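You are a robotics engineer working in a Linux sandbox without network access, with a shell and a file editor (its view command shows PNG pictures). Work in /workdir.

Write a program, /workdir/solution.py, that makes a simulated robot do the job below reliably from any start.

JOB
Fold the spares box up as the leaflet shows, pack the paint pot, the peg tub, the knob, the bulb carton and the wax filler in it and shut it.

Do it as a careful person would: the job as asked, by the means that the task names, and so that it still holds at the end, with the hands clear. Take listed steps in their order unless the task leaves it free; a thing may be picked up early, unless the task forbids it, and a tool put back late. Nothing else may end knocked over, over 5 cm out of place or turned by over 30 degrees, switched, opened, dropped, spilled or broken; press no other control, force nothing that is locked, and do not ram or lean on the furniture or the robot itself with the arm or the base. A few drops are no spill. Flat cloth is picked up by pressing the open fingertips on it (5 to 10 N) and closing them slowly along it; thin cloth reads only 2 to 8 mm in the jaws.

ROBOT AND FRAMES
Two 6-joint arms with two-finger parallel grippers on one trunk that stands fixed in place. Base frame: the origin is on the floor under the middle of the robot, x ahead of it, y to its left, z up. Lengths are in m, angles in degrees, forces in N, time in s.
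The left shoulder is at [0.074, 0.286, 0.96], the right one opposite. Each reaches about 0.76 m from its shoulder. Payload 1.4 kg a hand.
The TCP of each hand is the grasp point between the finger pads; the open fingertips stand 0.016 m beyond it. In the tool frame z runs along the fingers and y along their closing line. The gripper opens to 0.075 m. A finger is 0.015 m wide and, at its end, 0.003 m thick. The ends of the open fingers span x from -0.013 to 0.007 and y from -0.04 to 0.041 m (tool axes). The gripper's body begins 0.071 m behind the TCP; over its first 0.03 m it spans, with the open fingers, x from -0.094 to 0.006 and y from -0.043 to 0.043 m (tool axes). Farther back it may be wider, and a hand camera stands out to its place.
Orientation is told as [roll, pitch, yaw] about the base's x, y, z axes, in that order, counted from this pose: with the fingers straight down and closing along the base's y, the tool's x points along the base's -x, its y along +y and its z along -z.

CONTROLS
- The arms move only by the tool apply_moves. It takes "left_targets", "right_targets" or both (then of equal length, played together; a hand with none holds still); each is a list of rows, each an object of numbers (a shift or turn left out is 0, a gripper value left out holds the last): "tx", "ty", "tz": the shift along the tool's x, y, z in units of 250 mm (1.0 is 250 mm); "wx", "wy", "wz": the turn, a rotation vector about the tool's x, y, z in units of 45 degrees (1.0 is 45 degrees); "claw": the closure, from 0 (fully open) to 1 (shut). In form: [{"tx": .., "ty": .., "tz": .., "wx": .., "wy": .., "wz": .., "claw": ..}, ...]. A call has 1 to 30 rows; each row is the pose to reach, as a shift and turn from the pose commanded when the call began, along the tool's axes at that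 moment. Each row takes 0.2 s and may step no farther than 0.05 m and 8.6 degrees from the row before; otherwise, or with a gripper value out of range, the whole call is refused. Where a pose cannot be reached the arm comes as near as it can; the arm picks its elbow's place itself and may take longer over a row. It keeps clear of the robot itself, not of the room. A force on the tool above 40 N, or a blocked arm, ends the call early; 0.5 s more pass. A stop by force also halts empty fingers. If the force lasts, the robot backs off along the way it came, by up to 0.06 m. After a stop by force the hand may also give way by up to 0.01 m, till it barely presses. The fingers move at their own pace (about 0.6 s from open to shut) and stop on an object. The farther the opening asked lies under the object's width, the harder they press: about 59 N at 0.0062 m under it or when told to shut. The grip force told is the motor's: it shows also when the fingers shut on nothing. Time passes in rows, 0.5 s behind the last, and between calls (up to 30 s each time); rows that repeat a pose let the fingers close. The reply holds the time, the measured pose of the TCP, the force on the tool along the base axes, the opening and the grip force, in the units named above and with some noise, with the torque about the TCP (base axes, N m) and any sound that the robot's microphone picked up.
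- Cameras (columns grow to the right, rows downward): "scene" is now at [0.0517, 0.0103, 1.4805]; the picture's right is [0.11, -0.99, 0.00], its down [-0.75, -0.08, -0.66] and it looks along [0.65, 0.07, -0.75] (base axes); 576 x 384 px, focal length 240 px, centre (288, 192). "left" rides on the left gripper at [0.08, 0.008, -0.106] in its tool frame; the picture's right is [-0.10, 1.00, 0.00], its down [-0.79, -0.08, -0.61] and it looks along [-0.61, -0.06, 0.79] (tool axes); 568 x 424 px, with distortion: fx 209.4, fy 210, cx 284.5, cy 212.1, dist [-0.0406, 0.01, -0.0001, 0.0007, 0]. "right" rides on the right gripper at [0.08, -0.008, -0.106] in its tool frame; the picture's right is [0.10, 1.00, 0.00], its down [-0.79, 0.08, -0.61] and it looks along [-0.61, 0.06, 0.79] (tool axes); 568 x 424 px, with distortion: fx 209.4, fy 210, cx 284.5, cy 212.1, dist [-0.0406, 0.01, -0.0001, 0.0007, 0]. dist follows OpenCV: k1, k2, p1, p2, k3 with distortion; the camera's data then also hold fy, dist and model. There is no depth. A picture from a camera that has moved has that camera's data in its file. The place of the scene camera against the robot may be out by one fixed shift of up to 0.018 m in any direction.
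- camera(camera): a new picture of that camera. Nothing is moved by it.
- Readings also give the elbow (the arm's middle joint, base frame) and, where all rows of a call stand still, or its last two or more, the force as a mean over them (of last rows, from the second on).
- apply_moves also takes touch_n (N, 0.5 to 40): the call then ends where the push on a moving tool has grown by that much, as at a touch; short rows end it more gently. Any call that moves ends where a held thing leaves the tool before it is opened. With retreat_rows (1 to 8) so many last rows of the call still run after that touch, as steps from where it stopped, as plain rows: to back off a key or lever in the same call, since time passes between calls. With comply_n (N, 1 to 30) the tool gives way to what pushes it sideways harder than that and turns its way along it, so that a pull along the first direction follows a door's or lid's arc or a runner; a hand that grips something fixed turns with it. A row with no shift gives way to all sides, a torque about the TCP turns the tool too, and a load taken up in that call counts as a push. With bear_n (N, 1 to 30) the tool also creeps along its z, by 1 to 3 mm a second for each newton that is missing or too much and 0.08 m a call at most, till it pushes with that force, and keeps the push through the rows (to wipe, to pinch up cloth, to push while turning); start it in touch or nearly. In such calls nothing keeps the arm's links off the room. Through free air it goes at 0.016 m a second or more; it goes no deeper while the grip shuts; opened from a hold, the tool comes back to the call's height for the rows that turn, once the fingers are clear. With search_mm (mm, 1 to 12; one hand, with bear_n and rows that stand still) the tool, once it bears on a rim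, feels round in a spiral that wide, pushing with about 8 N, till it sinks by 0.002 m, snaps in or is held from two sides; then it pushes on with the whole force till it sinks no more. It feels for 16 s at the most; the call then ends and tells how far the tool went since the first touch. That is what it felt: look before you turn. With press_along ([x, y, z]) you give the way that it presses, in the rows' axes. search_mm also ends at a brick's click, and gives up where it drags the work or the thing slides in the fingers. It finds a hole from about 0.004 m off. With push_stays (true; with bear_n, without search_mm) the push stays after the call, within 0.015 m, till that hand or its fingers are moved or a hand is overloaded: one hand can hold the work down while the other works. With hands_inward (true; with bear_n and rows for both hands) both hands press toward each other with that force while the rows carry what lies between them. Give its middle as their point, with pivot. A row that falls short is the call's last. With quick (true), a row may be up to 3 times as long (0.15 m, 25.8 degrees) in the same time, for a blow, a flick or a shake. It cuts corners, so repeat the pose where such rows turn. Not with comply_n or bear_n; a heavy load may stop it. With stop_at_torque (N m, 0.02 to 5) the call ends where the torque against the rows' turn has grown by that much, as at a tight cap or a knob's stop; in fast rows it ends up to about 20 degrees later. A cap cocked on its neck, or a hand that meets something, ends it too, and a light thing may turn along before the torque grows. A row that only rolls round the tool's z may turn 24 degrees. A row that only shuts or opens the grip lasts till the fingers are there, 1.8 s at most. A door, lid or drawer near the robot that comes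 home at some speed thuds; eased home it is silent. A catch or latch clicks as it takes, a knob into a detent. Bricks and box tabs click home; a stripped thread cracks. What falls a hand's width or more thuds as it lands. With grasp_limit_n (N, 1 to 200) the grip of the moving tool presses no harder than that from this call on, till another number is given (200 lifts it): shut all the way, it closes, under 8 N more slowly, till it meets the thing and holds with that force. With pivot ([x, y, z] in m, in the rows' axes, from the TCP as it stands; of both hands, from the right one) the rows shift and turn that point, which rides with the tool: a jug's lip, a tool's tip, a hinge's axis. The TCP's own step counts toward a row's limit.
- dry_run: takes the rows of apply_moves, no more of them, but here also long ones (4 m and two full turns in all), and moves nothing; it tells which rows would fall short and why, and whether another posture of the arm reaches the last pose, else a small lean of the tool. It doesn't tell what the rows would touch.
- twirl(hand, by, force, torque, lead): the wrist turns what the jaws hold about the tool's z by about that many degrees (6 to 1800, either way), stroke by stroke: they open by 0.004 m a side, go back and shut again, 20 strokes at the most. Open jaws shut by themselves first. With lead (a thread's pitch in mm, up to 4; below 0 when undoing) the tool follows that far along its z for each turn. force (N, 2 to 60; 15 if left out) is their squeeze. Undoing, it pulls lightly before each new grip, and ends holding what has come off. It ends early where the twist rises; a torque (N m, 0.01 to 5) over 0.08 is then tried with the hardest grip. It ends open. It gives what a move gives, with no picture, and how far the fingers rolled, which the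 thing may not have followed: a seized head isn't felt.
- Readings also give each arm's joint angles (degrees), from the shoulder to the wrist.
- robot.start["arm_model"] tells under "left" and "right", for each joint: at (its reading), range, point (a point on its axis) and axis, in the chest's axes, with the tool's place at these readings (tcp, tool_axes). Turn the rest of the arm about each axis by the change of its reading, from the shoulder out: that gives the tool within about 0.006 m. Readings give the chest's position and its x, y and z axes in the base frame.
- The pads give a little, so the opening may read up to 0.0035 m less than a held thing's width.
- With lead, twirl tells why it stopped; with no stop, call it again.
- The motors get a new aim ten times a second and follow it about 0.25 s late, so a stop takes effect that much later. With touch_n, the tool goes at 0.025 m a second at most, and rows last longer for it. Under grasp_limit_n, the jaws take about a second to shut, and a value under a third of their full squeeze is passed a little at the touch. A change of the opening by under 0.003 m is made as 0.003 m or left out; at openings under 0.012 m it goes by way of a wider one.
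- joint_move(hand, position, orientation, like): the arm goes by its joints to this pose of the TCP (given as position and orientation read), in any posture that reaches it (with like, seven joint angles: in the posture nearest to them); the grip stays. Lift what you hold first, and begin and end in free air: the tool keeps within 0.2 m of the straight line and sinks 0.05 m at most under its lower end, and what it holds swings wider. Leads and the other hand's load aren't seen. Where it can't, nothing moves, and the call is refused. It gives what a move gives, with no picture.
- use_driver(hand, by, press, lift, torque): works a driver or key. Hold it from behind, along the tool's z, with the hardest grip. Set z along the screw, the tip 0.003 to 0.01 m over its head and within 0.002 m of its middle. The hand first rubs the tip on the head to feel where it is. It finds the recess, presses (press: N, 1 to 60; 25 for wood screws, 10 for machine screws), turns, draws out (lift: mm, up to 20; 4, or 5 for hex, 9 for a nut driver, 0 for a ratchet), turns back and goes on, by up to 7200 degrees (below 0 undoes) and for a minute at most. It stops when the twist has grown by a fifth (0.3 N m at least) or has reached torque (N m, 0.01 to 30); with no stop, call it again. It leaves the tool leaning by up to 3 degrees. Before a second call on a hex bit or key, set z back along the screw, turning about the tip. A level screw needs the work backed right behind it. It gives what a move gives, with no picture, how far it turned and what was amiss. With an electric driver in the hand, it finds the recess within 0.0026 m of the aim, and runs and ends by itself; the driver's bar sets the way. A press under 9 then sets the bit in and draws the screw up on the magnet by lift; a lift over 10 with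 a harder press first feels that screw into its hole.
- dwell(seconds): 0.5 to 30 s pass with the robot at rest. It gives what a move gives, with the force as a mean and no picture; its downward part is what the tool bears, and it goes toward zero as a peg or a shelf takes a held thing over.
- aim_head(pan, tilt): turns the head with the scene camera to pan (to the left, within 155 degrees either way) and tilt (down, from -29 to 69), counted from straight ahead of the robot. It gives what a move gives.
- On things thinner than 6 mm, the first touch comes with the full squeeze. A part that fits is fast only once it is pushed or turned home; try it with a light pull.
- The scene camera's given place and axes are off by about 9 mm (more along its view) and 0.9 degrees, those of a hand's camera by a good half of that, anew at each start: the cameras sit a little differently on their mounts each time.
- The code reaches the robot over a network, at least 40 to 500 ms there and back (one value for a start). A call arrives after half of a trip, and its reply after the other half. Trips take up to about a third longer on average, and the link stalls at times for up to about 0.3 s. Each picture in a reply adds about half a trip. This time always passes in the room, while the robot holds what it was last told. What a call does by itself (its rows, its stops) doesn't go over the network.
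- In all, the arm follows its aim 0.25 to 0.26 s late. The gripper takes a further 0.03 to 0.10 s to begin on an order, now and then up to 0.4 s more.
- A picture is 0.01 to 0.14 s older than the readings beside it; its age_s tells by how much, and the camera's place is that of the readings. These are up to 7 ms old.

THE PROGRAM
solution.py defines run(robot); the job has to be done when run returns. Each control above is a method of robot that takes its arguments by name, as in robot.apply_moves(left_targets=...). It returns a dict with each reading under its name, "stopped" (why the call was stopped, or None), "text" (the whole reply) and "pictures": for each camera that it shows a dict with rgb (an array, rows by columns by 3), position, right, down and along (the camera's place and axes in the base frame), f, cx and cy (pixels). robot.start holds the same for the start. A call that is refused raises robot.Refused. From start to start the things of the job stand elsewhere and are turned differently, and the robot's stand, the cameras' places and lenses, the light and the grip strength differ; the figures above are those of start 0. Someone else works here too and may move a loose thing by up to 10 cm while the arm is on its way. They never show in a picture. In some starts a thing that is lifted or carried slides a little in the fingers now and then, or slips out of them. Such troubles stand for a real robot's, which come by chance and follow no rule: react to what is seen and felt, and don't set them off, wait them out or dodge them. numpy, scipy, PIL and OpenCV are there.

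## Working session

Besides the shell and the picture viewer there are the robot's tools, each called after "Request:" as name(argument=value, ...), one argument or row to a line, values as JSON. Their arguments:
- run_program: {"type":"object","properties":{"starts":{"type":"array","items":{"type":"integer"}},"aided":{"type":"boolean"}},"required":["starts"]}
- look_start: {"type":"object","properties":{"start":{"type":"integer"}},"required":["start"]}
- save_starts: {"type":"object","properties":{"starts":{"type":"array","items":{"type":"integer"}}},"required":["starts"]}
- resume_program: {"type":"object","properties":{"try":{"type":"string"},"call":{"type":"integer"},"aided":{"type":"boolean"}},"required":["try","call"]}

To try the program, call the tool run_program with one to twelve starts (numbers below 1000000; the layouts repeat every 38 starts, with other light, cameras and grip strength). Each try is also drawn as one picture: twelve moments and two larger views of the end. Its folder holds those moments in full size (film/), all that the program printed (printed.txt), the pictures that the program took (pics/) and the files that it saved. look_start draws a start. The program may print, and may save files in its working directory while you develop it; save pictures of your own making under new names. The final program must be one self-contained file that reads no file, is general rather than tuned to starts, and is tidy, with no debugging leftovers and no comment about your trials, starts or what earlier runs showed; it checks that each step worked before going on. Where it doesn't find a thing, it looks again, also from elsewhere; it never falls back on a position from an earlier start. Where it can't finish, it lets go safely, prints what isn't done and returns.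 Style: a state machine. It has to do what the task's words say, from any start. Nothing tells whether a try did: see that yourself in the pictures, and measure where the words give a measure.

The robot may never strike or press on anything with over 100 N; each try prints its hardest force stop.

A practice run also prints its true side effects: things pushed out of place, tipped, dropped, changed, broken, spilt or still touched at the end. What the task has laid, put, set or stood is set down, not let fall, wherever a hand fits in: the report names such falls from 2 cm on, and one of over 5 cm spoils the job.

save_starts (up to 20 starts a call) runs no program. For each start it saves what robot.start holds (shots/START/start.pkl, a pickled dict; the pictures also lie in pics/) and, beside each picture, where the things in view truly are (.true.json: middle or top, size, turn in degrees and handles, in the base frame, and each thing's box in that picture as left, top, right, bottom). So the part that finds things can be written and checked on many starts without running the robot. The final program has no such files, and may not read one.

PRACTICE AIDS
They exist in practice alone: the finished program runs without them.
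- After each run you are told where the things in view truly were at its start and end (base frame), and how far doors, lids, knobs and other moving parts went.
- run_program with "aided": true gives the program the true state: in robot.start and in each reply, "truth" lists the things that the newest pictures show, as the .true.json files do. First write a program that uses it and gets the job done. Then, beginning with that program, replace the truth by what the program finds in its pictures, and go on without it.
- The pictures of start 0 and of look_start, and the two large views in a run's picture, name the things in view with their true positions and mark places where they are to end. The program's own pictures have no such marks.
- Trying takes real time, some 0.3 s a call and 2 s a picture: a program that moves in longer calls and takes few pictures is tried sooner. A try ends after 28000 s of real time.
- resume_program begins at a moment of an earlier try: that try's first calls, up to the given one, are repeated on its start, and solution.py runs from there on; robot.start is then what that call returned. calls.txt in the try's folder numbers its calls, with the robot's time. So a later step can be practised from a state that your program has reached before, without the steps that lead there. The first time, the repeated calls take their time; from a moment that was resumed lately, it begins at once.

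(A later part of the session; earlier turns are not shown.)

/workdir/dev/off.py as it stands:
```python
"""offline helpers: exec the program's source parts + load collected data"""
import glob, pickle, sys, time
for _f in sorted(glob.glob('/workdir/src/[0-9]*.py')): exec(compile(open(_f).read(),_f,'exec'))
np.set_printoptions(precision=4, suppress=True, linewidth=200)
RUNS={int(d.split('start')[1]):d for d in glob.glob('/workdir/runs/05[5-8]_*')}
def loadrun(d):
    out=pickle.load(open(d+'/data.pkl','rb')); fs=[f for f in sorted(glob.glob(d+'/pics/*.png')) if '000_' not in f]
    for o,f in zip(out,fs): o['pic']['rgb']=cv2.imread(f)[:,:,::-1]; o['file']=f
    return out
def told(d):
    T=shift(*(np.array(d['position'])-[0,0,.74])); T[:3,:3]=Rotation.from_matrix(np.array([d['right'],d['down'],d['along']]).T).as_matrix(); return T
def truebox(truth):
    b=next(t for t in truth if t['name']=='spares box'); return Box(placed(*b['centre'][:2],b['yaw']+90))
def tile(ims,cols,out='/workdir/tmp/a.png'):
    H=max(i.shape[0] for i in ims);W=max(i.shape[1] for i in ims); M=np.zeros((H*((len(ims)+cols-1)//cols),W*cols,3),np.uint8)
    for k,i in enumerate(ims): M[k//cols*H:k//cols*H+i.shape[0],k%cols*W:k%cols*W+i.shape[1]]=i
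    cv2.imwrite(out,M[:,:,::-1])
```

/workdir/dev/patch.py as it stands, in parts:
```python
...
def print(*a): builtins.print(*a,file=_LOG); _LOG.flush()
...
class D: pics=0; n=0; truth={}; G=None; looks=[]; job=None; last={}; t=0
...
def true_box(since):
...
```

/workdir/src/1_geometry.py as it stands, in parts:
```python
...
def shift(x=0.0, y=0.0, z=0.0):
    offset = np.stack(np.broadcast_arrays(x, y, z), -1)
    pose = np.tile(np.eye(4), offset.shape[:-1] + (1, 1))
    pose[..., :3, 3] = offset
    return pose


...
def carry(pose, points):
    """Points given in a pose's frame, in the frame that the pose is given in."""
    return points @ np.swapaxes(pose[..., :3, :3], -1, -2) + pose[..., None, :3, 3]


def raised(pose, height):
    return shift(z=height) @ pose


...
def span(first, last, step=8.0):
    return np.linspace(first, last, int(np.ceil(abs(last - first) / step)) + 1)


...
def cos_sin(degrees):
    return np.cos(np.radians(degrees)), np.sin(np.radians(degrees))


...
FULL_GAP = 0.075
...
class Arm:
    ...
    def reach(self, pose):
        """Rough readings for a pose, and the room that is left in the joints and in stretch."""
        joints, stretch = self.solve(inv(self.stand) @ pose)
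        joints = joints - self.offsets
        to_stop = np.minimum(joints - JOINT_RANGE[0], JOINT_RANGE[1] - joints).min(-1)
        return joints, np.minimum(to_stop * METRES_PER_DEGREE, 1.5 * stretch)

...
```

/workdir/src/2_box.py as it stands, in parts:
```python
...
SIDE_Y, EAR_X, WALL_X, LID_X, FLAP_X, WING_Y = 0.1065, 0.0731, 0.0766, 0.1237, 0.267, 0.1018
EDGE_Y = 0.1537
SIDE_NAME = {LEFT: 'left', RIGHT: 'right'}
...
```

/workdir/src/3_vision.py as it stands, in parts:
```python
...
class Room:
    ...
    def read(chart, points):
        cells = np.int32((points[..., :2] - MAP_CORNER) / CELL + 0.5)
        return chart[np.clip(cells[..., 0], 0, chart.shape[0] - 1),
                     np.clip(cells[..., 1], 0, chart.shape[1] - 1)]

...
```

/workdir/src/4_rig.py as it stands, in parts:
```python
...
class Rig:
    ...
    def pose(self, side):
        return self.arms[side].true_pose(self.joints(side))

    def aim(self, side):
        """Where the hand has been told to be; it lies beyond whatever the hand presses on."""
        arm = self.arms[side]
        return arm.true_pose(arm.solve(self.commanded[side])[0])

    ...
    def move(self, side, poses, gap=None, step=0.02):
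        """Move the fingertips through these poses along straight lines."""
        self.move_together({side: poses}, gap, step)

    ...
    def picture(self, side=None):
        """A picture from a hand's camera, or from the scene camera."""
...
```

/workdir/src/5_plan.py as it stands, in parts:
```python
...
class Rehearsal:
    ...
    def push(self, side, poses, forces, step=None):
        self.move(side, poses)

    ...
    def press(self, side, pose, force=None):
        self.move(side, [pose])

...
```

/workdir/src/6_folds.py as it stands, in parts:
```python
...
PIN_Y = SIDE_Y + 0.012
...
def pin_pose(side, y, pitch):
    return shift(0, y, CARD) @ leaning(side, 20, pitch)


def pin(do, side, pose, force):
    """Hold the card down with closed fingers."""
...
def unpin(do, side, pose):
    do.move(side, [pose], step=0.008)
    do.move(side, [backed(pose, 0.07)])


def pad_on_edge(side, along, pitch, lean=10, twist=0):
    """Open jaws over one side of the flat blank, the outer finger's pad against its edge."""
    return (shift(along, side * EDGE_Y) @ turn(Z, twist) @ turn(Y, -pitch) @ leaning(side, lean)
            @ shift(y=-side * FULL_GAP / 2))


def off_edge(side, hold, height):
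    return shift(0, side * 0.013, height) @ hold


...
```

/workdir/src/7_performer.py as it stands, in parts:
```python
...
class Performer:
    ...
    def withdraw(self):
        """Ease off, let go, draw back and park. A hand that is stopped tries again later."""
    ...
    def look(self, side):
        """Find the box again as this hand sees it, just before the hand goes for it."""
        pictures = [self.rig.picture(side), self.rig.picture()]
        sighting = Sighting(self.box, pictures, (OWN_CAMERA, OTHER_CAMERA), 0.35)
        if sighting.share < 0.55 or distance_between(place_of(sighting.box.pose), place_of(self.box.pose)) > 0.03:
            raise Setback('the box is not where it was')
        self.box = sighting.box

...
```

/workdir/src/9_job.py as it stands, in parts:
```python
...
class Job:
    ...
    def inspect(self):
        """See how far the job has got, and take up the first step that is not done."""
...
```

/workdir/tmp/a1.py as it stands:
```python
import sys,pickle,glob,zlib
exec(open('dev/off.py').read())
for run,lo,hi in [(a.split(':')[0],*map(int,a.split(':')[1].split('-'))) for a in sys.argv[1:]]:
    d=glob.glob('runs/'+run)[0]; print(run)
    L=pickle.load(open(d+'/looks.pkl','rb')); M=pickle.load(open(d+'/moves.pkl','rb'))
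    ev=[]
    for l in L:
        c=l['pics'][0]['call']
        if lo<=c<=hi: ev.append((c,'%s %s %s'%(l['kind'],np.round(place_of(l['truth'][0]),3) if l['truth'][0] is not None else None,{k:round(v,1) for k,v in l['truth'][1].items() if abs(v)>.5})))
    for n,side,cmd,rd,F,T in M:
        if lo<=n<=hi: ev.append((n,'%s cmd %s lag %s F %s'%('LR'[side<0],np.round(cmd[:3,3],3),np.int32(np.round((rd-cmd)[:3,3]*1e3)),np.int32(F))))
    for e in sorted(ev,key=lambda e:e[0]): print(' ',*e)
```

```bash
cd /workdir; cat runs/084_start12/log.txt
```

```text
40 10 9 4 0 down [ -3 -17   2] met [-1  7  3] lean 8 0:[2 7 4] 1:[2 7 0] 2:[ 2  7 -3] 3:[ 2  7 -4] 5:[ 2  7 -4] 8:[ 1  6 -4] 12:[ 1  5 -5] 20:[ 0  4 -7]
30 10 9 4 0 down [ -4 -16   1] met [-4  7  1] lean 9 0:[-1  7  2] 1:[-1  7 -2] 2:[-1  7 -6] 3:[-6 60  2] SLIP
30 0 9 4 0 down [ -4 -14   3] met [-2  7  2] lean 2 0:[-1  7  3] 1:[-1  8  0] 2:[-1  7 -5] 3:[-1  7 -7] 5:[ -1   7 -10] 8:[ -1   6 -12] 12:[ -1   5 -10] 20:[ -2   3 -11]
30 -6 9 4 0 down [ -1 -13  10] met [ 0 51  4] lean 3 0:[ 3 66  5] SLIP
30 20 9 4 0 down [ -5 -16   1] met [-2  7  2] lean 17 0:[1 7 4] 1:[ 1  8 -1] 2:[-1  7 -3] 3:[-4 60 15] SLIP
30 10 5 3 0 down [ -6 -15   1] met [-7  5  1] lean 9 0:[1 6 4] 1:[ 0  6 -2] 2:[-1  5 -6] 3:[-1 36  3] SLIP
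  #408 apply_moves stopped in row 1 (right hand): the arm was blocked (hand on something outside); the commanded pose is now the measured one 
30 10 14 a move was stopped: stopped in row 1 (right hand): the arm was blocked (hand on something outside); the commanded pose is now the measured one
22 10 9 4 0 down [-1 -6  1] met [-8 55  2] lean 18 0:[ 2 73 15] SLIP
22 0 9 4 0 down [-1 -7  1] met [-6 67  1] lean 10 0:[ 1 72  8] SLIP
40 0 9 4 0 down [ -2 -10   4] met [-8 63  4] lean 9 0:[ 2 75 13] SLIP
30 3 9 2 15 down [ -3 -14   1] met [-2 67 12] lean 12 0:[ 2 70 18] SLIP
30 3 9 2 -15 down [ -4 -13   1] met [-1 70  6] lean 14 0:[ 4 73 10] SLIP
END #448 t=816 cpu=2
```

```bash
cd /workdir; for d in runs/079_* runs/080_* runs/082_* runs/083_*; do echo "$d"; grep -A1 -E "^== (left|right) side #" $d/log.txt | grep -v "^--" | cut -c1-110 | paste - - | sed 's/Setback: the//; s/hand has//' | head -5; done 2>/dev/null | cut -c1-170; python3 tmp/a1.py 083_start12:226-233
```

```text
runs/079_start0
== left side #45 t=96 (0.421 0.125 -16.4) 20 0 15 0	 jaws read 0 mm where they should hold the card.
== left side #82 t=167 (0.405 0.106 -15.4) 20 0 15 0	 jaws read 0 mm where they should hold the card.
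== left side #119 t=236 (0.393 0.090 -14.1) 20 0 15 0	 jaws read 0 mm where they should hold the card.
== left side #156 t=305 (0.383 0.078 -12.8) 20 0 15 0.035	 jaws read 0 mm where they should hold the card.
runs/079_start1
== left side #46 t=92 (0.427 0.203 7.7) 20 0 30 0	 inspect #86 (0.433 0.204 8.3) err 1 0 -0.2  LS=80(-5) 
== right side #98 t=198 (0.352 0.164 24.8) 38 0 15 0.035	 inspect #141 (0.360 0.169 25.5) err -1 0 -0.2   
runs/079_start12
== left side #145 t=261 (0.443 0.258 -8.2)	== give_up #145 t=261
runs/079_start15
== left side #145 t=278 (0.422 0.048 17.9) 20 0 15 0	 jaws read 0 mm where they should hold the card.
== left side #182 t=354 (0.418 0.036 17.8) 30 0.04 15 0	 inspect #222 (0.426 0.037 15.5) err -1 -1 -0.0  LS=80 
== right side #234 t=464 (0.385 0.080 8.4) 30 0 15 0.035	 look #242 (0.385 0.080 8.5) err 1 1 0.1  LS=78(-6) 
== right side #272 t=533 (0.385 0.081 9.1) 30 0 15 0.035	  #273 apply_moves  stops so far: 1, the hardest at 40 N
runs/079_start19
== left side #66 t=154 (0.388 0.225 4.0) 20 0 30 0.035	 jaws read 0 mm where they should hold the card.
== left side #103 t=236 (0.389 0.224 3.9) 20 0 30 0.035	  #104 apply_moves  stops so far: 1
== left side #140 t=320 (0.389 0.222 3.9) 20 0 30 0.035	  #141 apply_moves  stops so far: 2
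== left side #177 t=403 (0.390 0.223 3.8) 20 0 30 0.035	  #178 apply_moves  stops so far: 3
runs/079_start20
== left side #104 t=197 (0.453 0.223 34.5) 38 0 30 -0.045	 inspect #144 (0.462 0.226 33.6) err -3 -3 -0.3  LS=80 
== right side #168 t=338 (0.377 0.213 28.8) 38 -0.04 15 0.035	 look #194 (0.378 0.219 31.0) err -2 -4 -0.1   
runs/079_start23
== left side #64 t=134 (0.391 0.034 -4.3) 20 0 15 0	 inspect #104 (0.400 0.027 -4.8) err -2 0 0.1  LS=80(-3) 
== right side #116 t=242 (0.453 0.048 -8.3) 38 -0.04 30 0	 look #142 (0.457 0.052 -6.7) err -6 -2 0.6   
runs/079_start3
== left side #45 t=94 (0.402 0.220 11.0) 20 0 30 0.035	 inspect #85 (0.409 0.222 11.7) err 0 1 0.2  LS=80(-4) 
== right side #109 t=215 (0.400 0.206 24.0) 38 -0.04 15 0	  #140 apply_moves stopped in row 1 (left hand): the force on the tool passed its limit at 40 N (the readings 
runs/079_start31
== left side #45 t=92 (0.326 0.082 -19.4) 20 0.04 0 0.035	 jaws read 0 mm where they should hold the card.
== left side #82 t=160 (0.320 0.071 -19.5) 20 0.04 0 0.035	 jaws read 0 mm where they should hold the card.
== left side #139 t=260 (0.383 0.102 -24.3) 20 0 15 0.035	 jaws read 0 mm where they should hold the card.
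== left side #176 t=326 (0.367 0.085 -24.3) 20 0 0 0	 jaws read 0 mm where they should hold the card.
runs/079_start36
== left side #65 t=126 (0.438 0.160 35.9) 20 0.04 30 0	 inspect #105 (0.448 0.157 33.5) err -1 -1 0.1  LS=80 
== right side #117 t=240 (0.406 0.146 24.7) 30 -0.04 15 0	 inspect #160 (0.407 0.146 25.5) err 0 -1 0.2   
runs/079_start5
== left side #66 t=148 (0.457 0.154 30.3) 30 0 15 -0.045	 inspect #106 (0.469 0.153 29.5) err -1 -0 -0.3  LS=80 
== right side #118 t=260 (0.428 0.147 25.3) 30 -0.04 30 0.035	 inspect #161 (0.439 0.144 26.0) err -2 -1 -0.3  RFE=-1 
runs/079_start7
== left side #44 t=92 (0.370 -0.001 5.1) 20 0 15 0.035	 inspect #84 (0.375 -0.001 3.3) err 0 -0 -0.3  LS=80(-6) 
== right side #84 t=173 (0.375 -0.002 3.0) 20 0.04 30 0.035	 inspect #127 (0.379 0.000 4.6) err -1 -0 -0.4  RS=79 
runs/080_start0
== left side #68 t=148 (0.417 0.074 -15.4) 20 0 15 0	 inspect #111 (0.428 0.076 -16.7) err -1 0 -0.0  LS=80 
== right side #127 t=284 (0.417 0.034 -8.6) 30 0 30 0	 inspect #173 (0.428 0.042 -7.7) err -1 1 -0.2  RS=80 
runs/080_start1
== right side #90 t=207 (0.364 0.165 24.5) 30 -0.04 15 0.035	 look #113 (0.368 0.167 23.9) err 5 2 -0.0   
== left side #165 t=383 (0.402 0.145 28.1) 20 0.04 30 -0.045	 look #168 (0.403 0.142 28.6) err -0 7 -1.0  RS=73(-6) 
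runs/080_start12
== left side #88 t=208 (0.416 0.214 11.7) 20 0 30 0	 right  slipped off the card.
== left side #110 t=265 (0.410 0.218 12.3) 20 0 30 0	 right  slipped off the card.
== left side #216 t=535 (0.416 0.216 11.8) 20 0 30 0	 right  slipped off the card.
== left side #238 t=603 (0.410 0.219 12.3) 20 0 30 0	 look #261 (0.410 0.221 12.4) err 4 1 -0.1   
== right side #297 t=754 (0.390 0.221 25.1) 38 -0.04 15 0.035	 inspect #343 (0.393 0.222 27.0) err -1 2 -0.6  RS=80 
runs/080_start19
== right side #132 t=372 (0.375 0.182 22.2) 38 -0.04 15 0.035	 inspect #175 (0.381 0.190 22.8) err -1 1 -0.2  RS=80 
runs/080_start31
== left side #68 t=142 (0.378 0.087 -8.3) 20 0 15 0	 inspect #111 (0.384 0.082 -8.2) err 0 1 -0.1  LS=80 
== right side #127 t=272 (0.403 0.101 15.1) 30 0 30 0.035	 inspect #173 (0.407 0.101 16.7) err -2 3 -0.5  RS=80 
runs/080_start36
== right side #193 t=439 (0.383 0.156 43.6) 20 -0.04 15 0	  #201 apply_moves  left hand out of reach, approached as far as the arm can: row 4 (row 4: the arm would meet
== right side #215 t=499 (0.366 0.113 38.9) 20 0 0 0.035	 inspect #258 (0.370 0.115 39.6) err 0 -1 -0.1  RS=80 
runs/082_start12
runs/083_start12
== left side #120 t=234 (0.376 0.207 21.0) -5 0.04 30 0.035	 right  slipped off the card.
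== right side #219 t=428 (0.359 0.207 23.6) 38 0 0 0.035	 left  slipped off the card.
== left side #318 t=638 (0.434 0.234 17.8) 20 0 40 0	 right  slipped off the card.
== left side #343 t=696 (0.433 0.236 18.0) 30 0 40 0	 right  slipped off the card.
== left side #368 t=754 (0.433 0.236 17.9) 20 0.04 40 0	 right  slipped off the card.
runs/083_start19
== right side #85 t=198 (0.347 0.173 19.9) 38 0 15 0.035	 left  slipped off the card.
== right side #110 t=263 (0.347 0.173 19.9) 38 0 0 0	 inspect #156 (0.353 0.180 20.6) err -1 2 -0.2  RS=80 
== left side #172 t=428 (0.361 0.151 31.3) -5 0 30 -0.045	 look #175 (0.363 0.149 31.5) err 0 4 -0.4   
== left side #197 t=494 (0.363 0.148 31.4) -5 -0.04 30 -0.045	 inspect #222 (0.368 0.142 31.0) err -2 2 -0.1   
== left side #238 t=602 (0.403 0.180 15.3) 20 0 15 0	 inspect #266 (0.407 0.180 15.1) err -2 3 0.0  LS=80 LBE=-2 
runs/083_start20
== right side #116 t=236 (0.357 0.216 30.0) 38 -0.04 0 0.035	 look #142 (0.360 0.220 30.1) err 0 -3 0.1   
== left side #179 t=396 (0.392 0.193 35.4) 8 0 40 -0.045	 inspect #204 (0.397 0.189 34.4) err -2 -2 -0.1  LS=9 BW=5 RS=79 
== left side #220 t=499 (0.453 0.168 24.9) 38 0 30 0	 look #224 (0.454 0.168 25.2) err -0 -3 -0.2   
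runs/083_start30
== right side #159 t=313 (0.366 0.198 20.4) 38 -0.04 15 0.035	 left  slipped off the card.
== right side #184 t=388 (0.366 0.200 20.4) 38 -0.04 0 0	 left  slipped off the card.
== right side #209 t=469 (0.365 0.200 20.5) 38 -0.04 0 0.035	 left  slipped off the card.
== right side #234 t=549 (0.366 0.200 20.4) 38 -0.04 15 0.035	 inspect #280 (0.373 0.207 20.2) err -0 1 -0.3  RS=79 
== left side #296 t=716 (0.385 0.180 21.6) 8 0 40 -0.045	 look #299 (0.387 0.180 21.7) err 2 4 -0.1   
runs/083_start31
== left side #84 t=153 (0.377 0.082 -1.6) 20 0 15 0	 inspect #130 (0.385 0.077 -2.2) err -1 1 -0.2  LS=80 
== right side #130 t=257 (0.384 0.078 -2.4) 20 0 15 0	 inspect #155 (0.387 0.082 -1.2) err -1 -1 -0.3  RS=10 
== right side #155 t=314 (0.385 0.081 -1.5) 38 0 15 0	 inspect #183 (0.388 0.080 -0.8) err -1 2 -0.3  RS=80(-3) 
runs/083_start36
== right side #47 t=106 (0.374 0.119 47.9) 30 0 0 0.035	 inspect #93 (0.379 0.122 48.5) err -0 -1 -0.0  RS=80 RFE=-1 
== left side #109 t=255 (0.418 0.088 48.4) 8 0 30 0	 look #112 (0.417 0.089 48.1) err -2 3 0.1   
== left side #150 t=356 (0.462 0.142 24.3) 20 0 40 -0.045	 inspect #175 (0.464 0.139 22.9) err -1 1 0.1  BW=6 
== left side #175 t=417 (0.463 0.140 23.0) 20 0 30 0	 inspect #203 (0.466 0.139 22.1) err 0 2 0.3  LS=80 BW=3 
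083_start12
  226 L cmd [0.321 0.327 0.021] lag [2 0 2] F [0 0 1]
  227 L cmd [0.321 0.328 0.007] lag [ 2 -1  2] F [0 0 1]
  228 L cmd [0.333 0.307 0.008] lag [-5  6  0] F [-4  2  1]
  229 L cmd [0.339 0.296 0.011] lag [-11  16  -2] F [-3  3  0]
  230 L cmd [0.346 0.286 0.014] lag [-17  26  -5] F [-3  7  4]
  231 L cmd [0.352 0.276 0.068] lag [-21  30 -11] F [-2  7  0]
  232 L cmd [0.389 0.193 0.189] lag [0 0 1] F [-1  1 -1]
  233 L cmd [0.388 0.193 0.19 ] lag [0 1 0] F [0 0 0]
```

```bash
cd /workdir; cat > tmp/x2.py <<'EOF'
def trial(do,r,side,pitch,lean,sq,down,tw,along=0):
    def off(angle):
        P=inv(do.box.pose)@r.pose(-side); t=carry(P,np.array([[0,-side*.0375,0]]))[0]
        c,s=cos_sin(angle); R=SIDE_Y+EDGE_Y; e=np.array([along,side*(SIDE_Y-R*c),R*s])
        return (t-e)*1e3, np.degrees(np.arcsin(P[2,1])), np.degrees(np.arcsin(P[0,2]))
    hold = pad_on_edge(-side, along, pitch, lean, tw)
    do.reach(-side, off_edge(-side, hold, 0.05), FULL_GAP); do.look(-side)
    do.move(-side, [off_edge(-side, hold, 0.012)])
    do.press(-side, off_edge(-side, hold, 0), 2); z0=off(0)[0][2]
    for f in np.linspace(sq/3,sq,3): do.push(-side, [hold], [[0, side * f, -down]], 0.008)
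    o,l,p=off(0); out='z0 %.1f met %s lean %.0f pitch %.0f'%(z0,np.round(o,1),l,p); ok=abs(o[1])<20
    for angles in (span(0,4,2),span(6,10,2)):
        if not ok: break
        cos, sin = cos_sin(angles)
        radius, raising = SIDE_Y + EDGE_Y, np.minimum(angles / 12, 2)
        poses = (shift(0, side * radius * (1 - cos), radius * sin) @ [pad_on_edge(-side, along, pitch + 0.5 * angle, lean - 0.4 * angle, tw) for angle in angles])
        forces = np.c_[0 * cos, side * (sq * cos + raising * sin), raising * cos - sq * sin]
        do.push(-side, list(poses), forces, 0.008); e=off(angles[-1])[0]; ok=abs(e[1]-o[1])<8; out+=' %d:%s'%(angles[-1],np.int32(np.round(e)))
    if ok:
        n=D.n; r.picture(); a=true_box(n)[1].get(SIDE_NAME[side]+' side',np.nan); out+=' slip %.1f'%(e[2]+1e3*radius*(sin[-1]-np.sin(np.radians(a)))-z0)
        do.push(-side,[raised(hold,.006)],[[0,side*2,0]],.012); do.move(-side,[off_edge(-side,hold,.012)])
    do.move(-side,[raised(inv(do.box.pose)@r.aim(-side),.025)])
    print('OK  ' if ok else 'SLIP',pitch,lean,sq,down,tw,out)
def experiment(job,do,r):
    side=1; pinned=None
    for k,v in enumerate(VARIANTS):
        try:
            if k%3==0 or pinned is None:
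                if pinned is not None: unpin(do,side,pinned)
                pinned = pin(do, side, pin_pose(side, side * PIN_Y, 15), 18)
            trial(do,r,side,*v)
        except Setback as e: print(v,e); do.withdraw(); do.inspect(); pinned=None
VARIANTS=[(p,l,sq,3,tw) for p in (5,18,30) for l,sq,tw in ((4,7,0),(10,7,0),(20,7,0),(8,3.5,0),(8,7,25),(8,7,-25))]
EOF
dev/build resume=083_start31:84 exp=tmp/x2.py
```

```text
/workdir/runs/083_start31/state_084.pkl fold
```

Request:
resume_program(
  try="083_start31",
  call=84,
  aided=true,
)

```text
start 31: the program ran to its end; ended at 490 s after 273 calls; force stops 0; side effects: spares left side is still touched; picture: runs/085_start31/film.png
truly, at the start (base frame, m): spares box middle [0.332, 0.071, 0.741], turned -109.0 degrees; paint pot middle [0.531, -0.229, 0.77], turned -103.0 degrees; spares box inside top [0.334, 0.071, 0.743], turned -109.0 degrees; peg tub middle [0.491, -0.306, 0.765], turned -103.0 degrees; knob middle [0.446, -0.21, 0.766], turned -103.0 degrees; bulb carton middle [0.399, -0.283, 0.768], turned -95.0 degrees; wax filler middle [0.341, -0.206, 0.762], turned -108.0 degrees; spares box front wall middle [0.237, 0.104, 0.741], turned to -0.0 degrees (shut 90.0, open 0.0); spares box wall top middle [0.212, 0.113, 0.741], turned to -0.0 degrees (shut 90.0, open 0.0); spares box right side middle [0.29, -0.052, 0.741], turned to 0.0 degrees (shut 90.0, open 0.0); spares box right front ear middle [0.193, -0.018, 0.741], turned to -0.0 degrees (shut 90.0, open 0.0); spares box inner wall middle [0.187, 0.121, 0.741], turned to -0.0 degrees (shut 90.0, open 0.0); spares box back wall middle [0.427, 0.039, 0.741], turned to -0.0 degrees (shut 90.0, open 0.0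); spares box left side middle [0.374, 0.194, 0.741], turned to 0.0 degrees (shut 90.0, open 0.0); spares box right back ear middle [0.384, -0.084, 0.741], turned to 0.0 degrees (shut 90.0, open 0.0); spares box left front ear middle [0.278, 0.228, 0.741], turned to -0.0 degrees (shut 90.0, open 0.0)
truly, at the end (base frame, m): spares box middle [0.396, 0.067, 0.742], turned -92.0 degrees; paint pot middle [0.531, -0.229, 0.77], turned -103.0 degrees; spares box inside top [0.397, 0.067, 0.743], turned -92.0 degrees; peg tub middle [0.491, -0.306, 0.765], turned -103.0 degrees; knob middle [0.446, -0.21, 0.766], turned -103.0 degrees; bulb carton middle [0.399, -0.283, 0.768], turned -95.0 degrees; wax filler middle [0.341, -0.206, 0.762], turned -108.0 degrees; spares box left side middle [0.399, 0.197, 0.741], turned to -0.0 degrees (shut 90.0, open 0.0); spares box right side middle [0.392, -0.063, 0.742], turned to 1.2 degrees (shut 90.0, open 0.0); spares box left front ear middle [0.297, 0.2, 0.742], turned to 0.1 degrees (shut 90.0, open 0.0); spares box right back ear middle [0.492, -0.065, 0.742], turned to 0.0 degrees (shut 90.0, open 0.0); spares box left back ear middle [0.499, 0.194, 0.742], turned to 0.2 degrees (shut 90.0, open 0.0); spares box right front ear middle [0.29, -0.06, 0.742], turned to 0.0 degrees (shut 90.0, open 0.0); spares box front wall middle [0.295, 0.07, 0.742], turned to 1.0 degrees (shut 90.0, open 0.0); spares box back wall middle [0.496, 0.064, 0.742], turned to 0.0 degrees (shut 90.0, open 0.0); spares box wall top middle [0.269, 0.071, 0.742], turned to -0.0 degrees (shut 90.0, open 0.0)
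truly, parts that move: spares box front wall turns from 90 (shut) to 0 (open) degrees: -0 at the start, -0 to 1.4 on the way, 1 at the end; spares box wall top turns from 90 (shut) to 0 (open) degrees: -0 at the start, -0 to -0 on the way, -0 at the end; spares box right side turns from 90 (shut) to 0 (open) degrees: 0 at the start, -0.2 to 2.5 on the way, 1.2 at the end; spares box right front ear turns from 90 (shut) to 0 (open) degrees: -0 at the start, -0.1 to -0 on the way, 0 at the end; spares box inner wall turns from 90 (shut) to 0 (open) degrees: -0 at the start, -0 to -0 on the way, -0 at the end; spares box back wall turns from 90 (shut) to 0 (open) degrees: -0 at the start, -0.2 to 2.6 on the way, 0 at the end; spares box left side turns from 90 (shut) to 0 (open) degrees: 0 at the start, -0.1 to 9.2 on the way, -0 at the end; spares box right back ear turns from 90 (shut) to 0 (open) degrees: 0 at the start, -0.1 to 0 on the way, 0 at the end
```

```bash
cd /workdir; cat runs/085_start31/log.txt | cut -c1-200
```

```text
OK   5 4 7 3 0 z0 -1.1 met [-1.1  3.3 -0.4] lean 5 pitch 5 4:[-2  3 -5] 10:[-2  2 -7] slip 2.5
OK   5 10 7 3 0 z0 -0.5 met [-2.6  4.5 -0.3] lean 11 pitch 4 4:[-2  5 -3] 10:[-3  4 -4] slip 1.2
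OK   5 20 7 3 0 z0 -0.1 met [0.3 4.5 0.5] lean 21 pitch 5 4:[ 0  4 -2] 10:[ 0  4 -3] slip 3.3
OK   5 8 3.5 3 0 z0 -0.5 met [-3.9  2.4 -0.1] lean 8 pitch 4 4:[-4  3 -5] 10:[-4  2 -5] slip 0.9
 look #156 (0.379 0.082 -1.7) err -1 3 0.3   
OK   5 8 7 3 25 z0 -0.3 met [-0.   0.3 -0.1] lean 8 pitch 1 4:[ 0  1 -2] 10:[ 0  0 -3] slip 0.9
OK   5 8 7 3 -25 z0 -0.6 met [-1.2  2.2 -0.5] lean 8 pitch 8 4:[-1  2 -4] 10:[-1  2 -4] slip 1.5
OK   18 4 7 3 0 z0 0.7 met [-2.2  4.   1.1] lean 4 pitch 18 4:[-2  4 -3] 10:[-3  3 -4] slip 1.2
OK   18 10 7 3 0 z0 0.9 met [-3.3  4.7  1.6] lean 10 pitch 17 4:[-3  5 -3] 10:[-3  4 -4] slip 1.5
SLIP 18 20 7 3 0 z0 1.6 met [-2.   4.5  2. ] lean 20 pitch 16 4:[ 8 37 14]
SLIP 18 8 3.5 3 0 z0 0.7 met [-3.9 -8.   1.1] lean 6 pitch 17 4:[ 6 20  2]
SLIP 18 8 7 3 25 z0 1.2 met [-2.8  4.7  1.8] lean 9 pitch 12 4:[12 42 12]
OK   18 8 7 3 -25 z0 0.9 met [-5.   2.8  1. ] lean 8 pitch 19 4:[-5  3 -5] 10:[-5  2 -5] slip 2.7
OK   30 4 7 3 0 z0 2.2 met [-4.3  4.   2.1] lean 4 pitch 29 4:[-3  4 -5] 10:[-3  4 -5] slip 0.6
OK   30 10 7 3 0 z0 1.8 met [-7.3  5.7  2.9] lean 9 pitch 28 4:[-6  6 -4] 10:[-6  5 -5] slip 1.4
OK   30 20 7 3 0 z0 2.3 met [-6.1  5.1  3.3] lean 18 pitch 27 4:[-5  5 -3] 10:[-5  5 -4] slip 2.5
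SLIP 30 8 3.5 3 0 z0 1.7 met [ -4.8 -13.    1.7] lean 4 pitch 29 4:[ 0  3 -3]
SLIP 30 8 7 3 25 z0 1.8 met [-6.   5.8  2.8] lean 8 pitch 22 4:[10 40 16]
OK   30 8 7 3 -25 z0 2.0 met [-5.7 -2.5  1.6] lean 5 pitch 29 4:[-5  2 -7] 10:[-6  0 -8] slip 2.6
END #357 t=490 cpu=4
```

```bash
cd /workdir; python3 - <<'EOF'
s=open('tmp/x2.py').read()
s=s.replace("def trial(do,r,side,pitch,lean,sq,down,tw,along=0):","def trial(do,r,side,pitch,lean,sq,down,tw,settle=0,along=0):")
s=s.replace("    o,l,p=off(0); out=","    if settle:\n        z1=off(0)[0][2]\n        for f,d in ((1,down+2),(sq/2,down+1),(sq,down)): do.push(-side, [hold], [[0, side * f, -d]], 0.008)\n        print('   before settling %.1f'%z1)\n    o,l,p=off(0); out=")
s=s.replace("print('OK  ' if ok else 'SLIP',pitch,lean,sq,down,tw,out)","print('OK  ' if ok else 'SLIP',pitch,lean,sq,down,tw,settle,out)")
s=s[:s.index('VARIANTS=[(p')]+"VARIANTS=[(p,l,9,3,tw,st) for p in (30,40) for l,tw,st in ((2,0,0),(4,0,0),(6,0,0),(10,0,0),(10,0,1),(10,-12,0),(5,-12,0),(15,-12,0),(15,0,1))]\n"
open('tmp/x2.py','w').write(s)
EOF
dev/build resume=083_start12:318 exp=tmp/x2.py
```

```text
/workdir/runs/083_start12/state_318.pkl fold
```

Request:
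resume_program(
  try="083_start12",
  call=318,
  aided=true,
)

```text
start 12: the program ran to its end; ended at 1021 s after 305 calls; force stops 0; side effects: spares left side is still touched; picture: runs/086_start12/film.png
truly, at the start (base frame, m): spares box middle [0.418, 0.291, 0.741], turned -112.0 degrees; paint pot middle [0.64, -0.123, 0.77], turned -132.0 degrees; spares box inside top [0.419, 0.29, 0.743], turned -112.0 degrees; peg tub middle [0.567, -0.171, 0.765], turned -132.0 degrees; knob middle [0.575, -0.065, 0.766], turned -132.0 degrees; bulb carton middle [0.498, -0.106, 0.768], turned -124.0 degrees; wax filler middle [0.484, -0.011, 0.762], turned -137.0 degrees; spares box right side middle [0.369, 0.17, 0.741], turned to 0.0 degrees (shut 90.0, open 0.0); spares box right front ear middle [0.274, 0.208, 0.741], turned to -0.0 degrees (shut 90.0, open 0.0); spares box right back ear middle [0.462, 0.133, 0.741], turned to 0.0 degrees (shut 90.0, open 0.0); spares box front wall middle [0.325, 0.328, 0.741], turned to -0.0 degrees (shut 90.0, open 0.0); spares box back wall middle [0.511, 0.253, 0.741], turned to -0.0 degrees (shut 90.0, open 0.0); spares box wall top middle [0.3, 0.338, 0.741], turned to -0.0 degrees (shut 90.0, open 0.0); spares box inner wall middle [0.276, 0.348, 0.741], turned to 0.0 degrees (shut 90.0, open 0.0); spares box right lid wing middle [0.557, 0.105, 0.741], turned to 0.0 degrees (shut 90.0, open 0.0); spares box lid middle [0.599, 0.217, 0.741], turned to 0.0 degrees (shut 90.0, open 0.0)
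truly, at the end (base frame, m): spares box middle [0.419, 0.227, 0.742], turned -71.0 degrees; paint pot middle [0.64, -0.123, 0.77], turned -132.0 degrees; spares box inside top [0.421, 0.227, 0.743], turned -71.0 degrees; knob middle [0.575, -0.065, 0.766], turned -132.0 degrees; wax filler middle [0.484, -0.011, 0.762], turned -137.0 degrees; spares box left side middle [0.378, 0.35, 0.741], turned to -0.0 degrees (shut 90.0, open 0.0); spares box right side middle [0.461, 0.104, 0.742], turned to 1.3 degrees (shut 90.0, open 0.0); spares box left front ear middle [0.281, 0.317, 0.742], turned to 0.6 degrees (shut 90.0, open 0.0); spares box right front ear middle [0.364, 0.071, 0.742], turned to 0.1 degrees (shut 90.0, open 0.0); spares box left back ear middle [0.472, 0.382, 0.742], turned to 0.1 degrees (shut 90.0, open 0.0); spares box right back ear middle [0.555, 0.136, 0.742], turned to -0.1 degrees (shut 90.0, open 0.0); spares box front wall middle [0.324, 0.195, 0.742], turned to 0.9 degrees (shut 90.0, open 0.0); spares box back wall middle [0.514, 0.259, 0.742], turned to 0.0 degrees (shut 90.0, open 0.0); spares box wall top middle [0.299, 0.186, 0.742], turned to -0.8 degrees (shut 90.0, open 0.0); spares box inner wall middle [0.274, 0.178, 0.742], turned to -0.5 degrees (shut 90.0, open 0.0); spares box left lid wing middle [0.569, 0.404, 0.742], turned to 1.2 degrees (shut 90.0, open 0.0)
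truly, parts that move: spares box right side turns from 90 (shut) to 0 (open) degrees: 0 at the start, 0 to 2.9 on the way, 1.3 at the end; spares box right front ear turns from 90 (shut) to 0 (open) degrees: -0 at the start, -0 to 0.7 on the way, 0.1 at the end; spares box right back ear turns from 90 (shut) to 0 (open) degrees: 0 at the start, -0.1 to 0.1 on the way, -0.1 at the end; spares box front wall turns from 90 (shut) to 0 (open) degrees: -0 at the start, -0 to 1.3 on the way, 0.9 at the end; spares box back wall turns from 90 (shut) to 0 (open) degrees: -0 at the start, -0 to 2.3 on the way, 0 at the end; spares box wall top turns from 90 (shut) to 0 (open) degrees: -0 at the start, -0.8 to -0 on the way, -0.8 at the end; spares box inner wall turns from 90 (shut) to 0 (open) degrees: 0 at the start, -0.5 to 0 on the way, -0.5 at the end; spares box right lid wing turns from 90 (shut) to 0 (open) degrees: 0 at the start, 0 to 1.3 on the way, 1.2 at the end
```

```bash
cd /workdir; cat runs/086_start12/log.txt | cut -c1-200
```

```text
OK   30 2 9 3 0 0 z0 1.3 met [-2.2  6.1  1.9] lean 3 pitch 29 4:[-2  6 -8] 10:[ -2   4 -11] slip 3.2
OK   30 4 9 3 0 0 z0 1.3 met [-4.3  7.1  2. ] lean 4 pitch 29 4:[-4  7 -8] 10:[ -4   6 -11] slip 1.6
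 look #355 (0.434 0.236 18.2) err 3 -1 -0.3   
OK   30 6 9 3 0 0 z0 1.3 met [-1.5  6.7  1.5] lean 6 pitch 30 4:[-1  7 -5] 10:[-2  6 -7] slip 1.5
OK   30 10 9 3 0 0 z0 1.2 met [-4.1  6.9  2.2] lean 9 pitch 29 4:[-4  7 -4] 10:[-4  6 -6] slip 3.2
 look #390 (0.435 0.235 18.1) err 3 -1 -0.3   
   before settling 2.4
OK   30 10 9 3 0 1 z0 1.2 met [-2.9  6.6  1.6] lean 9 pitch 29 4:[-2  7 -3] 10:[-3  6 -6] slip 2.5
OK   30 10 9 3 -12 0 z0 1.1 met [-5.3  3.8  2.5] lean 9 pitch 30 4:[-5  3 -7] 10:[-5  2 -9] slip 2.3
 look #423 (0.435 0.236 18.0) err 3 -1 -0.2   
OK   30 5 9 3 -12 0 z0 1.2 met [-5.4  3.6  1.4] lean 4 pitch 29 4:[ -5   3 -12] 10:[ -5   2 -12] slip 2.5
OK   30 15 9 3 -12 0 z0 1.3 met [-7.4  5.5  1.6] lean 13 pitch 30 4:[-6  6 -8] 10:[ -7   4 -10] slip 2.5
   before settling 2.0
OK   30 15 9 3 0 1 z0 1.1 met [-2.6  6.6  2.2] lean 13 pitch 29 4:[ 0  6 -4] 10:[-1  6 -5] slip 3.3
OK   40 2 9 3 0 0 z0 2.7 met [-3.3  5.4  2.3] lean 2 pitch 39 4:[-2  5 -7] 10:[-3  4 -7] slip 2.9
 look #494 (0.436 0.236 17.9) err 4 -0 0.0   
OK   40 4 9 3 0 0 z0 1.6 met [-5.3  6.8  2.9] lean 4 pitch 39 4:[-4  7 -6] 10:[-4  5 -9] slip 2.6
 look #508 (0.437 0.237 18.2) err 4 -1 -0.3   
OK   40 6 9 3 0 0 z0 1.6 met [-6.1  7.6  2.7] lean 5 pitch 38 4:[-5  7 -7] 10:[-5  6 -9] slip 2.5
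 look #529 (0.437 0.236 18.1) err 4 -1 -0.2   
OK   40 10 9 3 0 0 z0 1.6 met [-5.7  7.3  2.8] lean 8 pitch 38 4:[-5  7 -6] 10:[ -5   6 -10] slip 3.2
 look #543 (0.437 0.237 18.2) err 4 -0 -0.1   
   before settling 2.8
OK   40 10 9 3 0 1 z0 1.9 met [-1.1  7.2  3.1] lean 8 pitch 39 4:[-1  7 -3] 10:[-1  6 -4] slip 2.8
OK   40 10 9 3 -12 0 z0 2.0 met [-4.6  4.7  2. ] lean 7 pitch 40 4:[-4  5 -8] 10:[ -4   3 -10] slip 2.8
OK   40 5 9 3 -12 0 z0 1.6 met [-3.7  4.1  2.3] lean 3 pitch 39 4:[ -3   4 -10] 10:[ -4   2 -11] slip 3.0
 look #595 (0.439 0.236 18.3) err 4 -0 -0.2   
OK   40 15 9 3 -12 0 z0 2.2 met [-7.7  5.9  2.8] lean 11 pitch 40 4:[ -7   6 -10] 10:[ -8   5 -10] slip 1.7
 look #609 (0.439 0.237 18.2) err 5 0 -0.0   
   before settling 3.0
OK   40 15 9 3 0 1 z0 2.1 met [-2.7  6.2  2.9] lean 12 pitch 38 4:[-2  6 -3] 10:[-3  5 -4] slip 3.3
END #623 t=1021 cpu=5
```

```bash
cd /workdir; python3 - <<'EOF'
s=open('tmp/x2.py').read()
s=s.replace("def trial(do,r,side,pitch,lean,sq,down,tw,settle=0,along=0):","def trial(do,r,side,pitch,lean,sq,down,tw,fast=0,along=0,settle=0):")
s=s.replace("for angles in (span(0,4,2),span(6,10,2)):","for angles in ([span(4,12)] if fast==1 else [np.array([a*1.]) for a in (0,1,2,3,5,10)] if fast==2 else (span(0,4,2),span(6,10,2))):")
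s=s.replace("pitch,lean,sq,down,tw,settle,out)","pitch,lean,sq,down,tw,fast,out)")
s=s.replace("out+=' %d:%s'%(angles[-1],np.int32(np.round(e)))","out+=' %d:%d'%(angles[-1],e[2])")
s=s[:s.index('VARIANTS=[(p')]+"VARIANTS=[(p,l,9,d,0,f) for p in (40,30) for l,d,f in ((10,4.25,1),(10,3,1),(10,4.25,0),(10,4.25,2),(10,3,2),(4,4.25,1),(4,4.25,2),(10,6,0),(10,1.5,1))]\n"
open('tmp/x2.py','w').write(s)
EOF
dev/build resume=083_start12:318 exp=tmp/x2.py
```

```text
/workdir/runs/083_start12/state_318.pkl fold
```

Request:
resume_program(
  try="083_start12",
  call=318,
  aided=true,
)

```text
start 12: the program ran to its end; ended at 969 s after 264 calls; force stops 0; side effects: spares left side is still touched; picture: runs/087_start12/film.png
truly, at the start (base frame, m): spares box middle [0.418, 0.291, 0.741], turned -112.0 degrees; paint pot middle [0.64, -0.123, 0.77], turned -132.0 degrees; spares box inside top [0.419, 0.29, 0.743], turned -112.0 degrees; peg tub middle [0.567, -0.171, 0.765], turned -132.0 degrees; knob middle [0.575, -0.065, 0.766], turned -132.0 degrees; bulb carton middle [0.498, -0.106, 0.768], turned -124.0 degrees; wax filler middle [0.484, -0.011, 0.762], turned -137.0 degrees; spares box right side middle [0.369, 0.17, 0.741], turned to 0.0 degrees (shut 90.0, open 0.0); spares box right front ear middle [0.274, 0.208, 0.741], turned to -0.0 degrees (shut 90.0, open 0.0); spares box right back ear middle [0.462, 0.133, 0.741], turned to 0.0 degrees (shut 90.0, open 0.0); spares box front wall middle [0.325, 0.328, 0.741], turned to -0.0 degrees (shut 90.0, open 0.0); spares box back wall middle [0.511, 0.253, 0.741], turned to -0.0 degrees (shut 90.0, open 0.0); spares box wall top middle [0.3, 0.338, 0.741], turned to -0.0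 degrees (shut 90.0, open 0.0); spares box inner wall middle [0.276, 0.348, 0.741], turned to 0.0 degrees (shut 90.0, open 0.0); spares box right lid wing middle [0.557, 0.105, 0.741], turned to 0.0 degrees (shut 90.0, open 0.0); spares box lid middle [0.599, 0.217, 0.741], turned to 0.0 degrees (shut 90.0, open 0.0)
truly, at the end (base frame, m): spares box middle [0.424, 0.224, 0.742], turned -71.0 degrees; paint pot middle [0.64, -0.123, 0.77], turned -132.0 degrees; spares box inside top [0.426, 0.225, 0.743], turned -71.0 degrees; wax filler middle [0.484, -0.011, 0.762], turned -137.0 degrees; spares box left side middle [0.383, 0.348, 0.741], turned to -0.0 degrees (shut 90.0, open 0.0); spares box left front ear middle [0.286, 0.315, 0.742], turned to 0.6 degrees (shut 90.0, open 0.0); spares box left back ear middle [0.477, 0.379, 0.742], turned to 0.1 degrees (shut 90.0, open 0.0); spares box right side middle [0.465, 0.101, 0.742], turned to 0.6 degrees (shut 90.0, open 0.0); spares box front wall middle [0.329, 0.192, 0.742], turned to 0.9 degrees (shut 90.0, open 0.0); spares box right front ear middle [0.368, 0.068, 0.742], turned to 0.4 degrees (shut 90.0, open 0.0); spares box wall top middle [0.303, 0.184, 0.742], turned to -0.8 degrees (shut 90.0, open 0.0); spares box back wall middle [0.519, 0.256, 0.742], turned to 0.0 degrees (shut 90.0, open 0.0); spares box right back ear middle [0.56, 0.133, 0.742], turned to -0.0 degrees (shut 90.0, open 0.0); spares box inner wall middle [0.278, 0.175, 0.742], turned to -0.5 degrees (shut 90.0, open 0.0); spares box left lid wing middle [0.574, 0.401, 0.742], turned to 1.4 degrees (shut 90.0, open 0.0); spares box lid middle [0.609, 0.286, 0.742], turned to -0.0 degrees (shut 90.0, open 0.0)
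truly, parts that move: spares box right side turns from 90 (shut) to 0 (open) degrees: 0 at the start, -0.1 to 2.1 on the way, 0.6 at the end; spares box right front ear turns from 90 (shut) to 0 (open) degrees: -0 at the start, -0 to 0.7 on the way, 0.4 at the end; spares box right back ear turns from 90 (shut) to 0 (open) degrees: 0 at the start, 0 to 0.1 on the way, -0 at the end; spares box front wall turns from 90 (shut) to 0 (open) degrees: -0 at the start, -0 to 1.6 on the way, 0.9 at the end; spares box back wall turns from 90 (shut) to 0 (open) degrees: -0 at the start, -0 to 2.8 on the way, 0 at the end; spares box wall top turns from 90 (shut) to 0 (open) degrees: -0 at the start, -0.8 to -0 on the way, -0.8 at the end; spares box inner wall turns from 90 (shut) to 0 (open) degrees: 0 at the start, -0.5 to 0 on the way, -0.5 at the end; spares box right lid wing turns from 90 (shut) to 0 (open) degrees: 0 at the start, 0 to 1.3 on the way, 1.2 at the end
```

```bash
cd /workdir; grep -v "^ look" runs/087_start12/log.txt | cut -c1-200
```

```text
SLIP 40 10 9 4.25 0 1 z0 1.6 met [-1.1  5.9  1.9] lean 8 pitch 39 12:7
SLIP 40 10 9 3 0 1 z0 1.3 met [-2.8  6.5  2.9] lean 8 pitch 39 12:6
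SLIP 40 10 9 4.25 0 0 z0 1.6 met [-2.8  6.7  1.9] lean 8 pitch 39 4:5
SLIP 40 10 9 4.25 0 2 z0 1.7 met [-5.6  7.1  2.1] lean 8 pitch 38 0:7 1:10
SLIP 40 10 9 3 0 2 z0 1.7 met [-2.7  6.7  3.1] lean 8 pitch 39 0:3 1:0 2:4
OK   40 4 9 4.25 0 1 z0 1.3 met [-5.5  7.1  2.4] lean 3 pitch 39 12:-9 slip 4.1
OK   40 4 9 4.25 0 2 z0 1.8 met [-5.7  6.8  1.8] lean 3 pitch 39 0:3 1:0 2:-4 3:-5 5:-6 10:-6 slip 2.7
OK   40 10 9 6 0 0 z0 1.6 met [-6.3  6.8  1.7] lean 7 pitch 38 4:-1 10:-4 slip 3.3
OK   40 10 9 1.5 0 1 z0 1.7 met [-3.   6.8  3.5] lean 8 pitch 39 12:-3 slip 4.0
OK   30 10 9 4.25 0 1 z0 1.4 met [-6.   6.6  1.4] lean 9 pitch 29 12:-8 slip 2.3
SLIP 30 10 9 3 0 1 z0 1.4 met [-3.3  7.   2.1] lean 9 pitch 29 12:10
SLIP 30 10 9 4.25 0 0 z0 1.1 met [-4.6  6.2  1.5] lean 9 pitch 29 4:13
SLIP 30 10 9 4.25 0 2 z0 1.5 met [-5.6  6.8  2. ] lean 9 pitch 29 0:4 1:0 2:11
SLIP 30 10 9 3 0 2 z0 1.0 met [-2.6  6.6  2. ] lean 9 pitch 29 0:3 1:0 2:12
OK   30 4 9 4.25 0 1 z0 1.2 met [-6.9  6.8  1.5] lean 4 pitch 29 12:-10 slip 3.4
OK   30 4 9 4.25 0 2 z0 0.6 met [-7.1  7.1  1.1] lean 4 pitch 29 0:2 1:-2 2:-6 3:-6 5:-6 10:-8 slip 2.3
OK   30 10 9 6 0 0 z0 0.9 met [-6.2  6.3  0.6] lean 9 pitch 28 4:-2 10:-2 slip 3.3
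SLIP 30 10 9 1.5 0 1 z0 1.3 met [-4.6  6.9  2.9] lean 9 pitch 29 12:10
END #582 t=969 cpu=4
```

```bash
cd /workdir; python3 - <<'EOF'
s=open('tmp/x2.py').read()
s=s.replace("do.reach(-side, off_edge(-side, hold, 0.05), FULL_GAP); do.look(-side)\n",
"""flat=shift(0,side*.028)@pad_on_edge(-side,along,pitch,10)
    do.reach(-side, raised(flat, 0.04), FULL_GAP); do.move(-side,[raised(flat,.012)]); do.press(-side,flat,3); do.move(-side,[raised(flat,.015),off_edge(-side, hold, 0.05)])
    n=D.n; do.look(-side); a0=true_box(n)[1].get(SIDE_NAME[-side]+' side',np.nan)
""")
s=s.replace("out='z0 %.1f met %s lean %.0f pitch %.0f'%(z0,","out='set %.1f z0 %.1f met %s lean %.0f pitch %.0f'%(a0,z0,")
s=s.replace("n=D.n; r.picture(); a=true_box(n)[1].get(SIDE_NAME[side]+' side',np.nan); out+=' slip %.1f'%(e[2]+1e3*radius*(sin[-1]-np.sin(np.radians(a)))-z0)\n","pass\n")
s=s[:s.index('VARIANTS=[(p')]+"VARIANTS=[(p,l,9,4,tw,1) for p in (40,30) for l,tw in ((1,0),(3,0),(5,0),(7,0),(9,0),(4,-12),(8,-12),(12,-12),(4,-25),(8,-25),(12,-25),(16,-25),(4,10))]\n"
open('tmp/x2.py','w').write(s)
EOF
dev/build resume=083_start12:318 exp=tmp/x2.py
```

```text
/workdir/runs/083_start12/state_318.pkl fold
```

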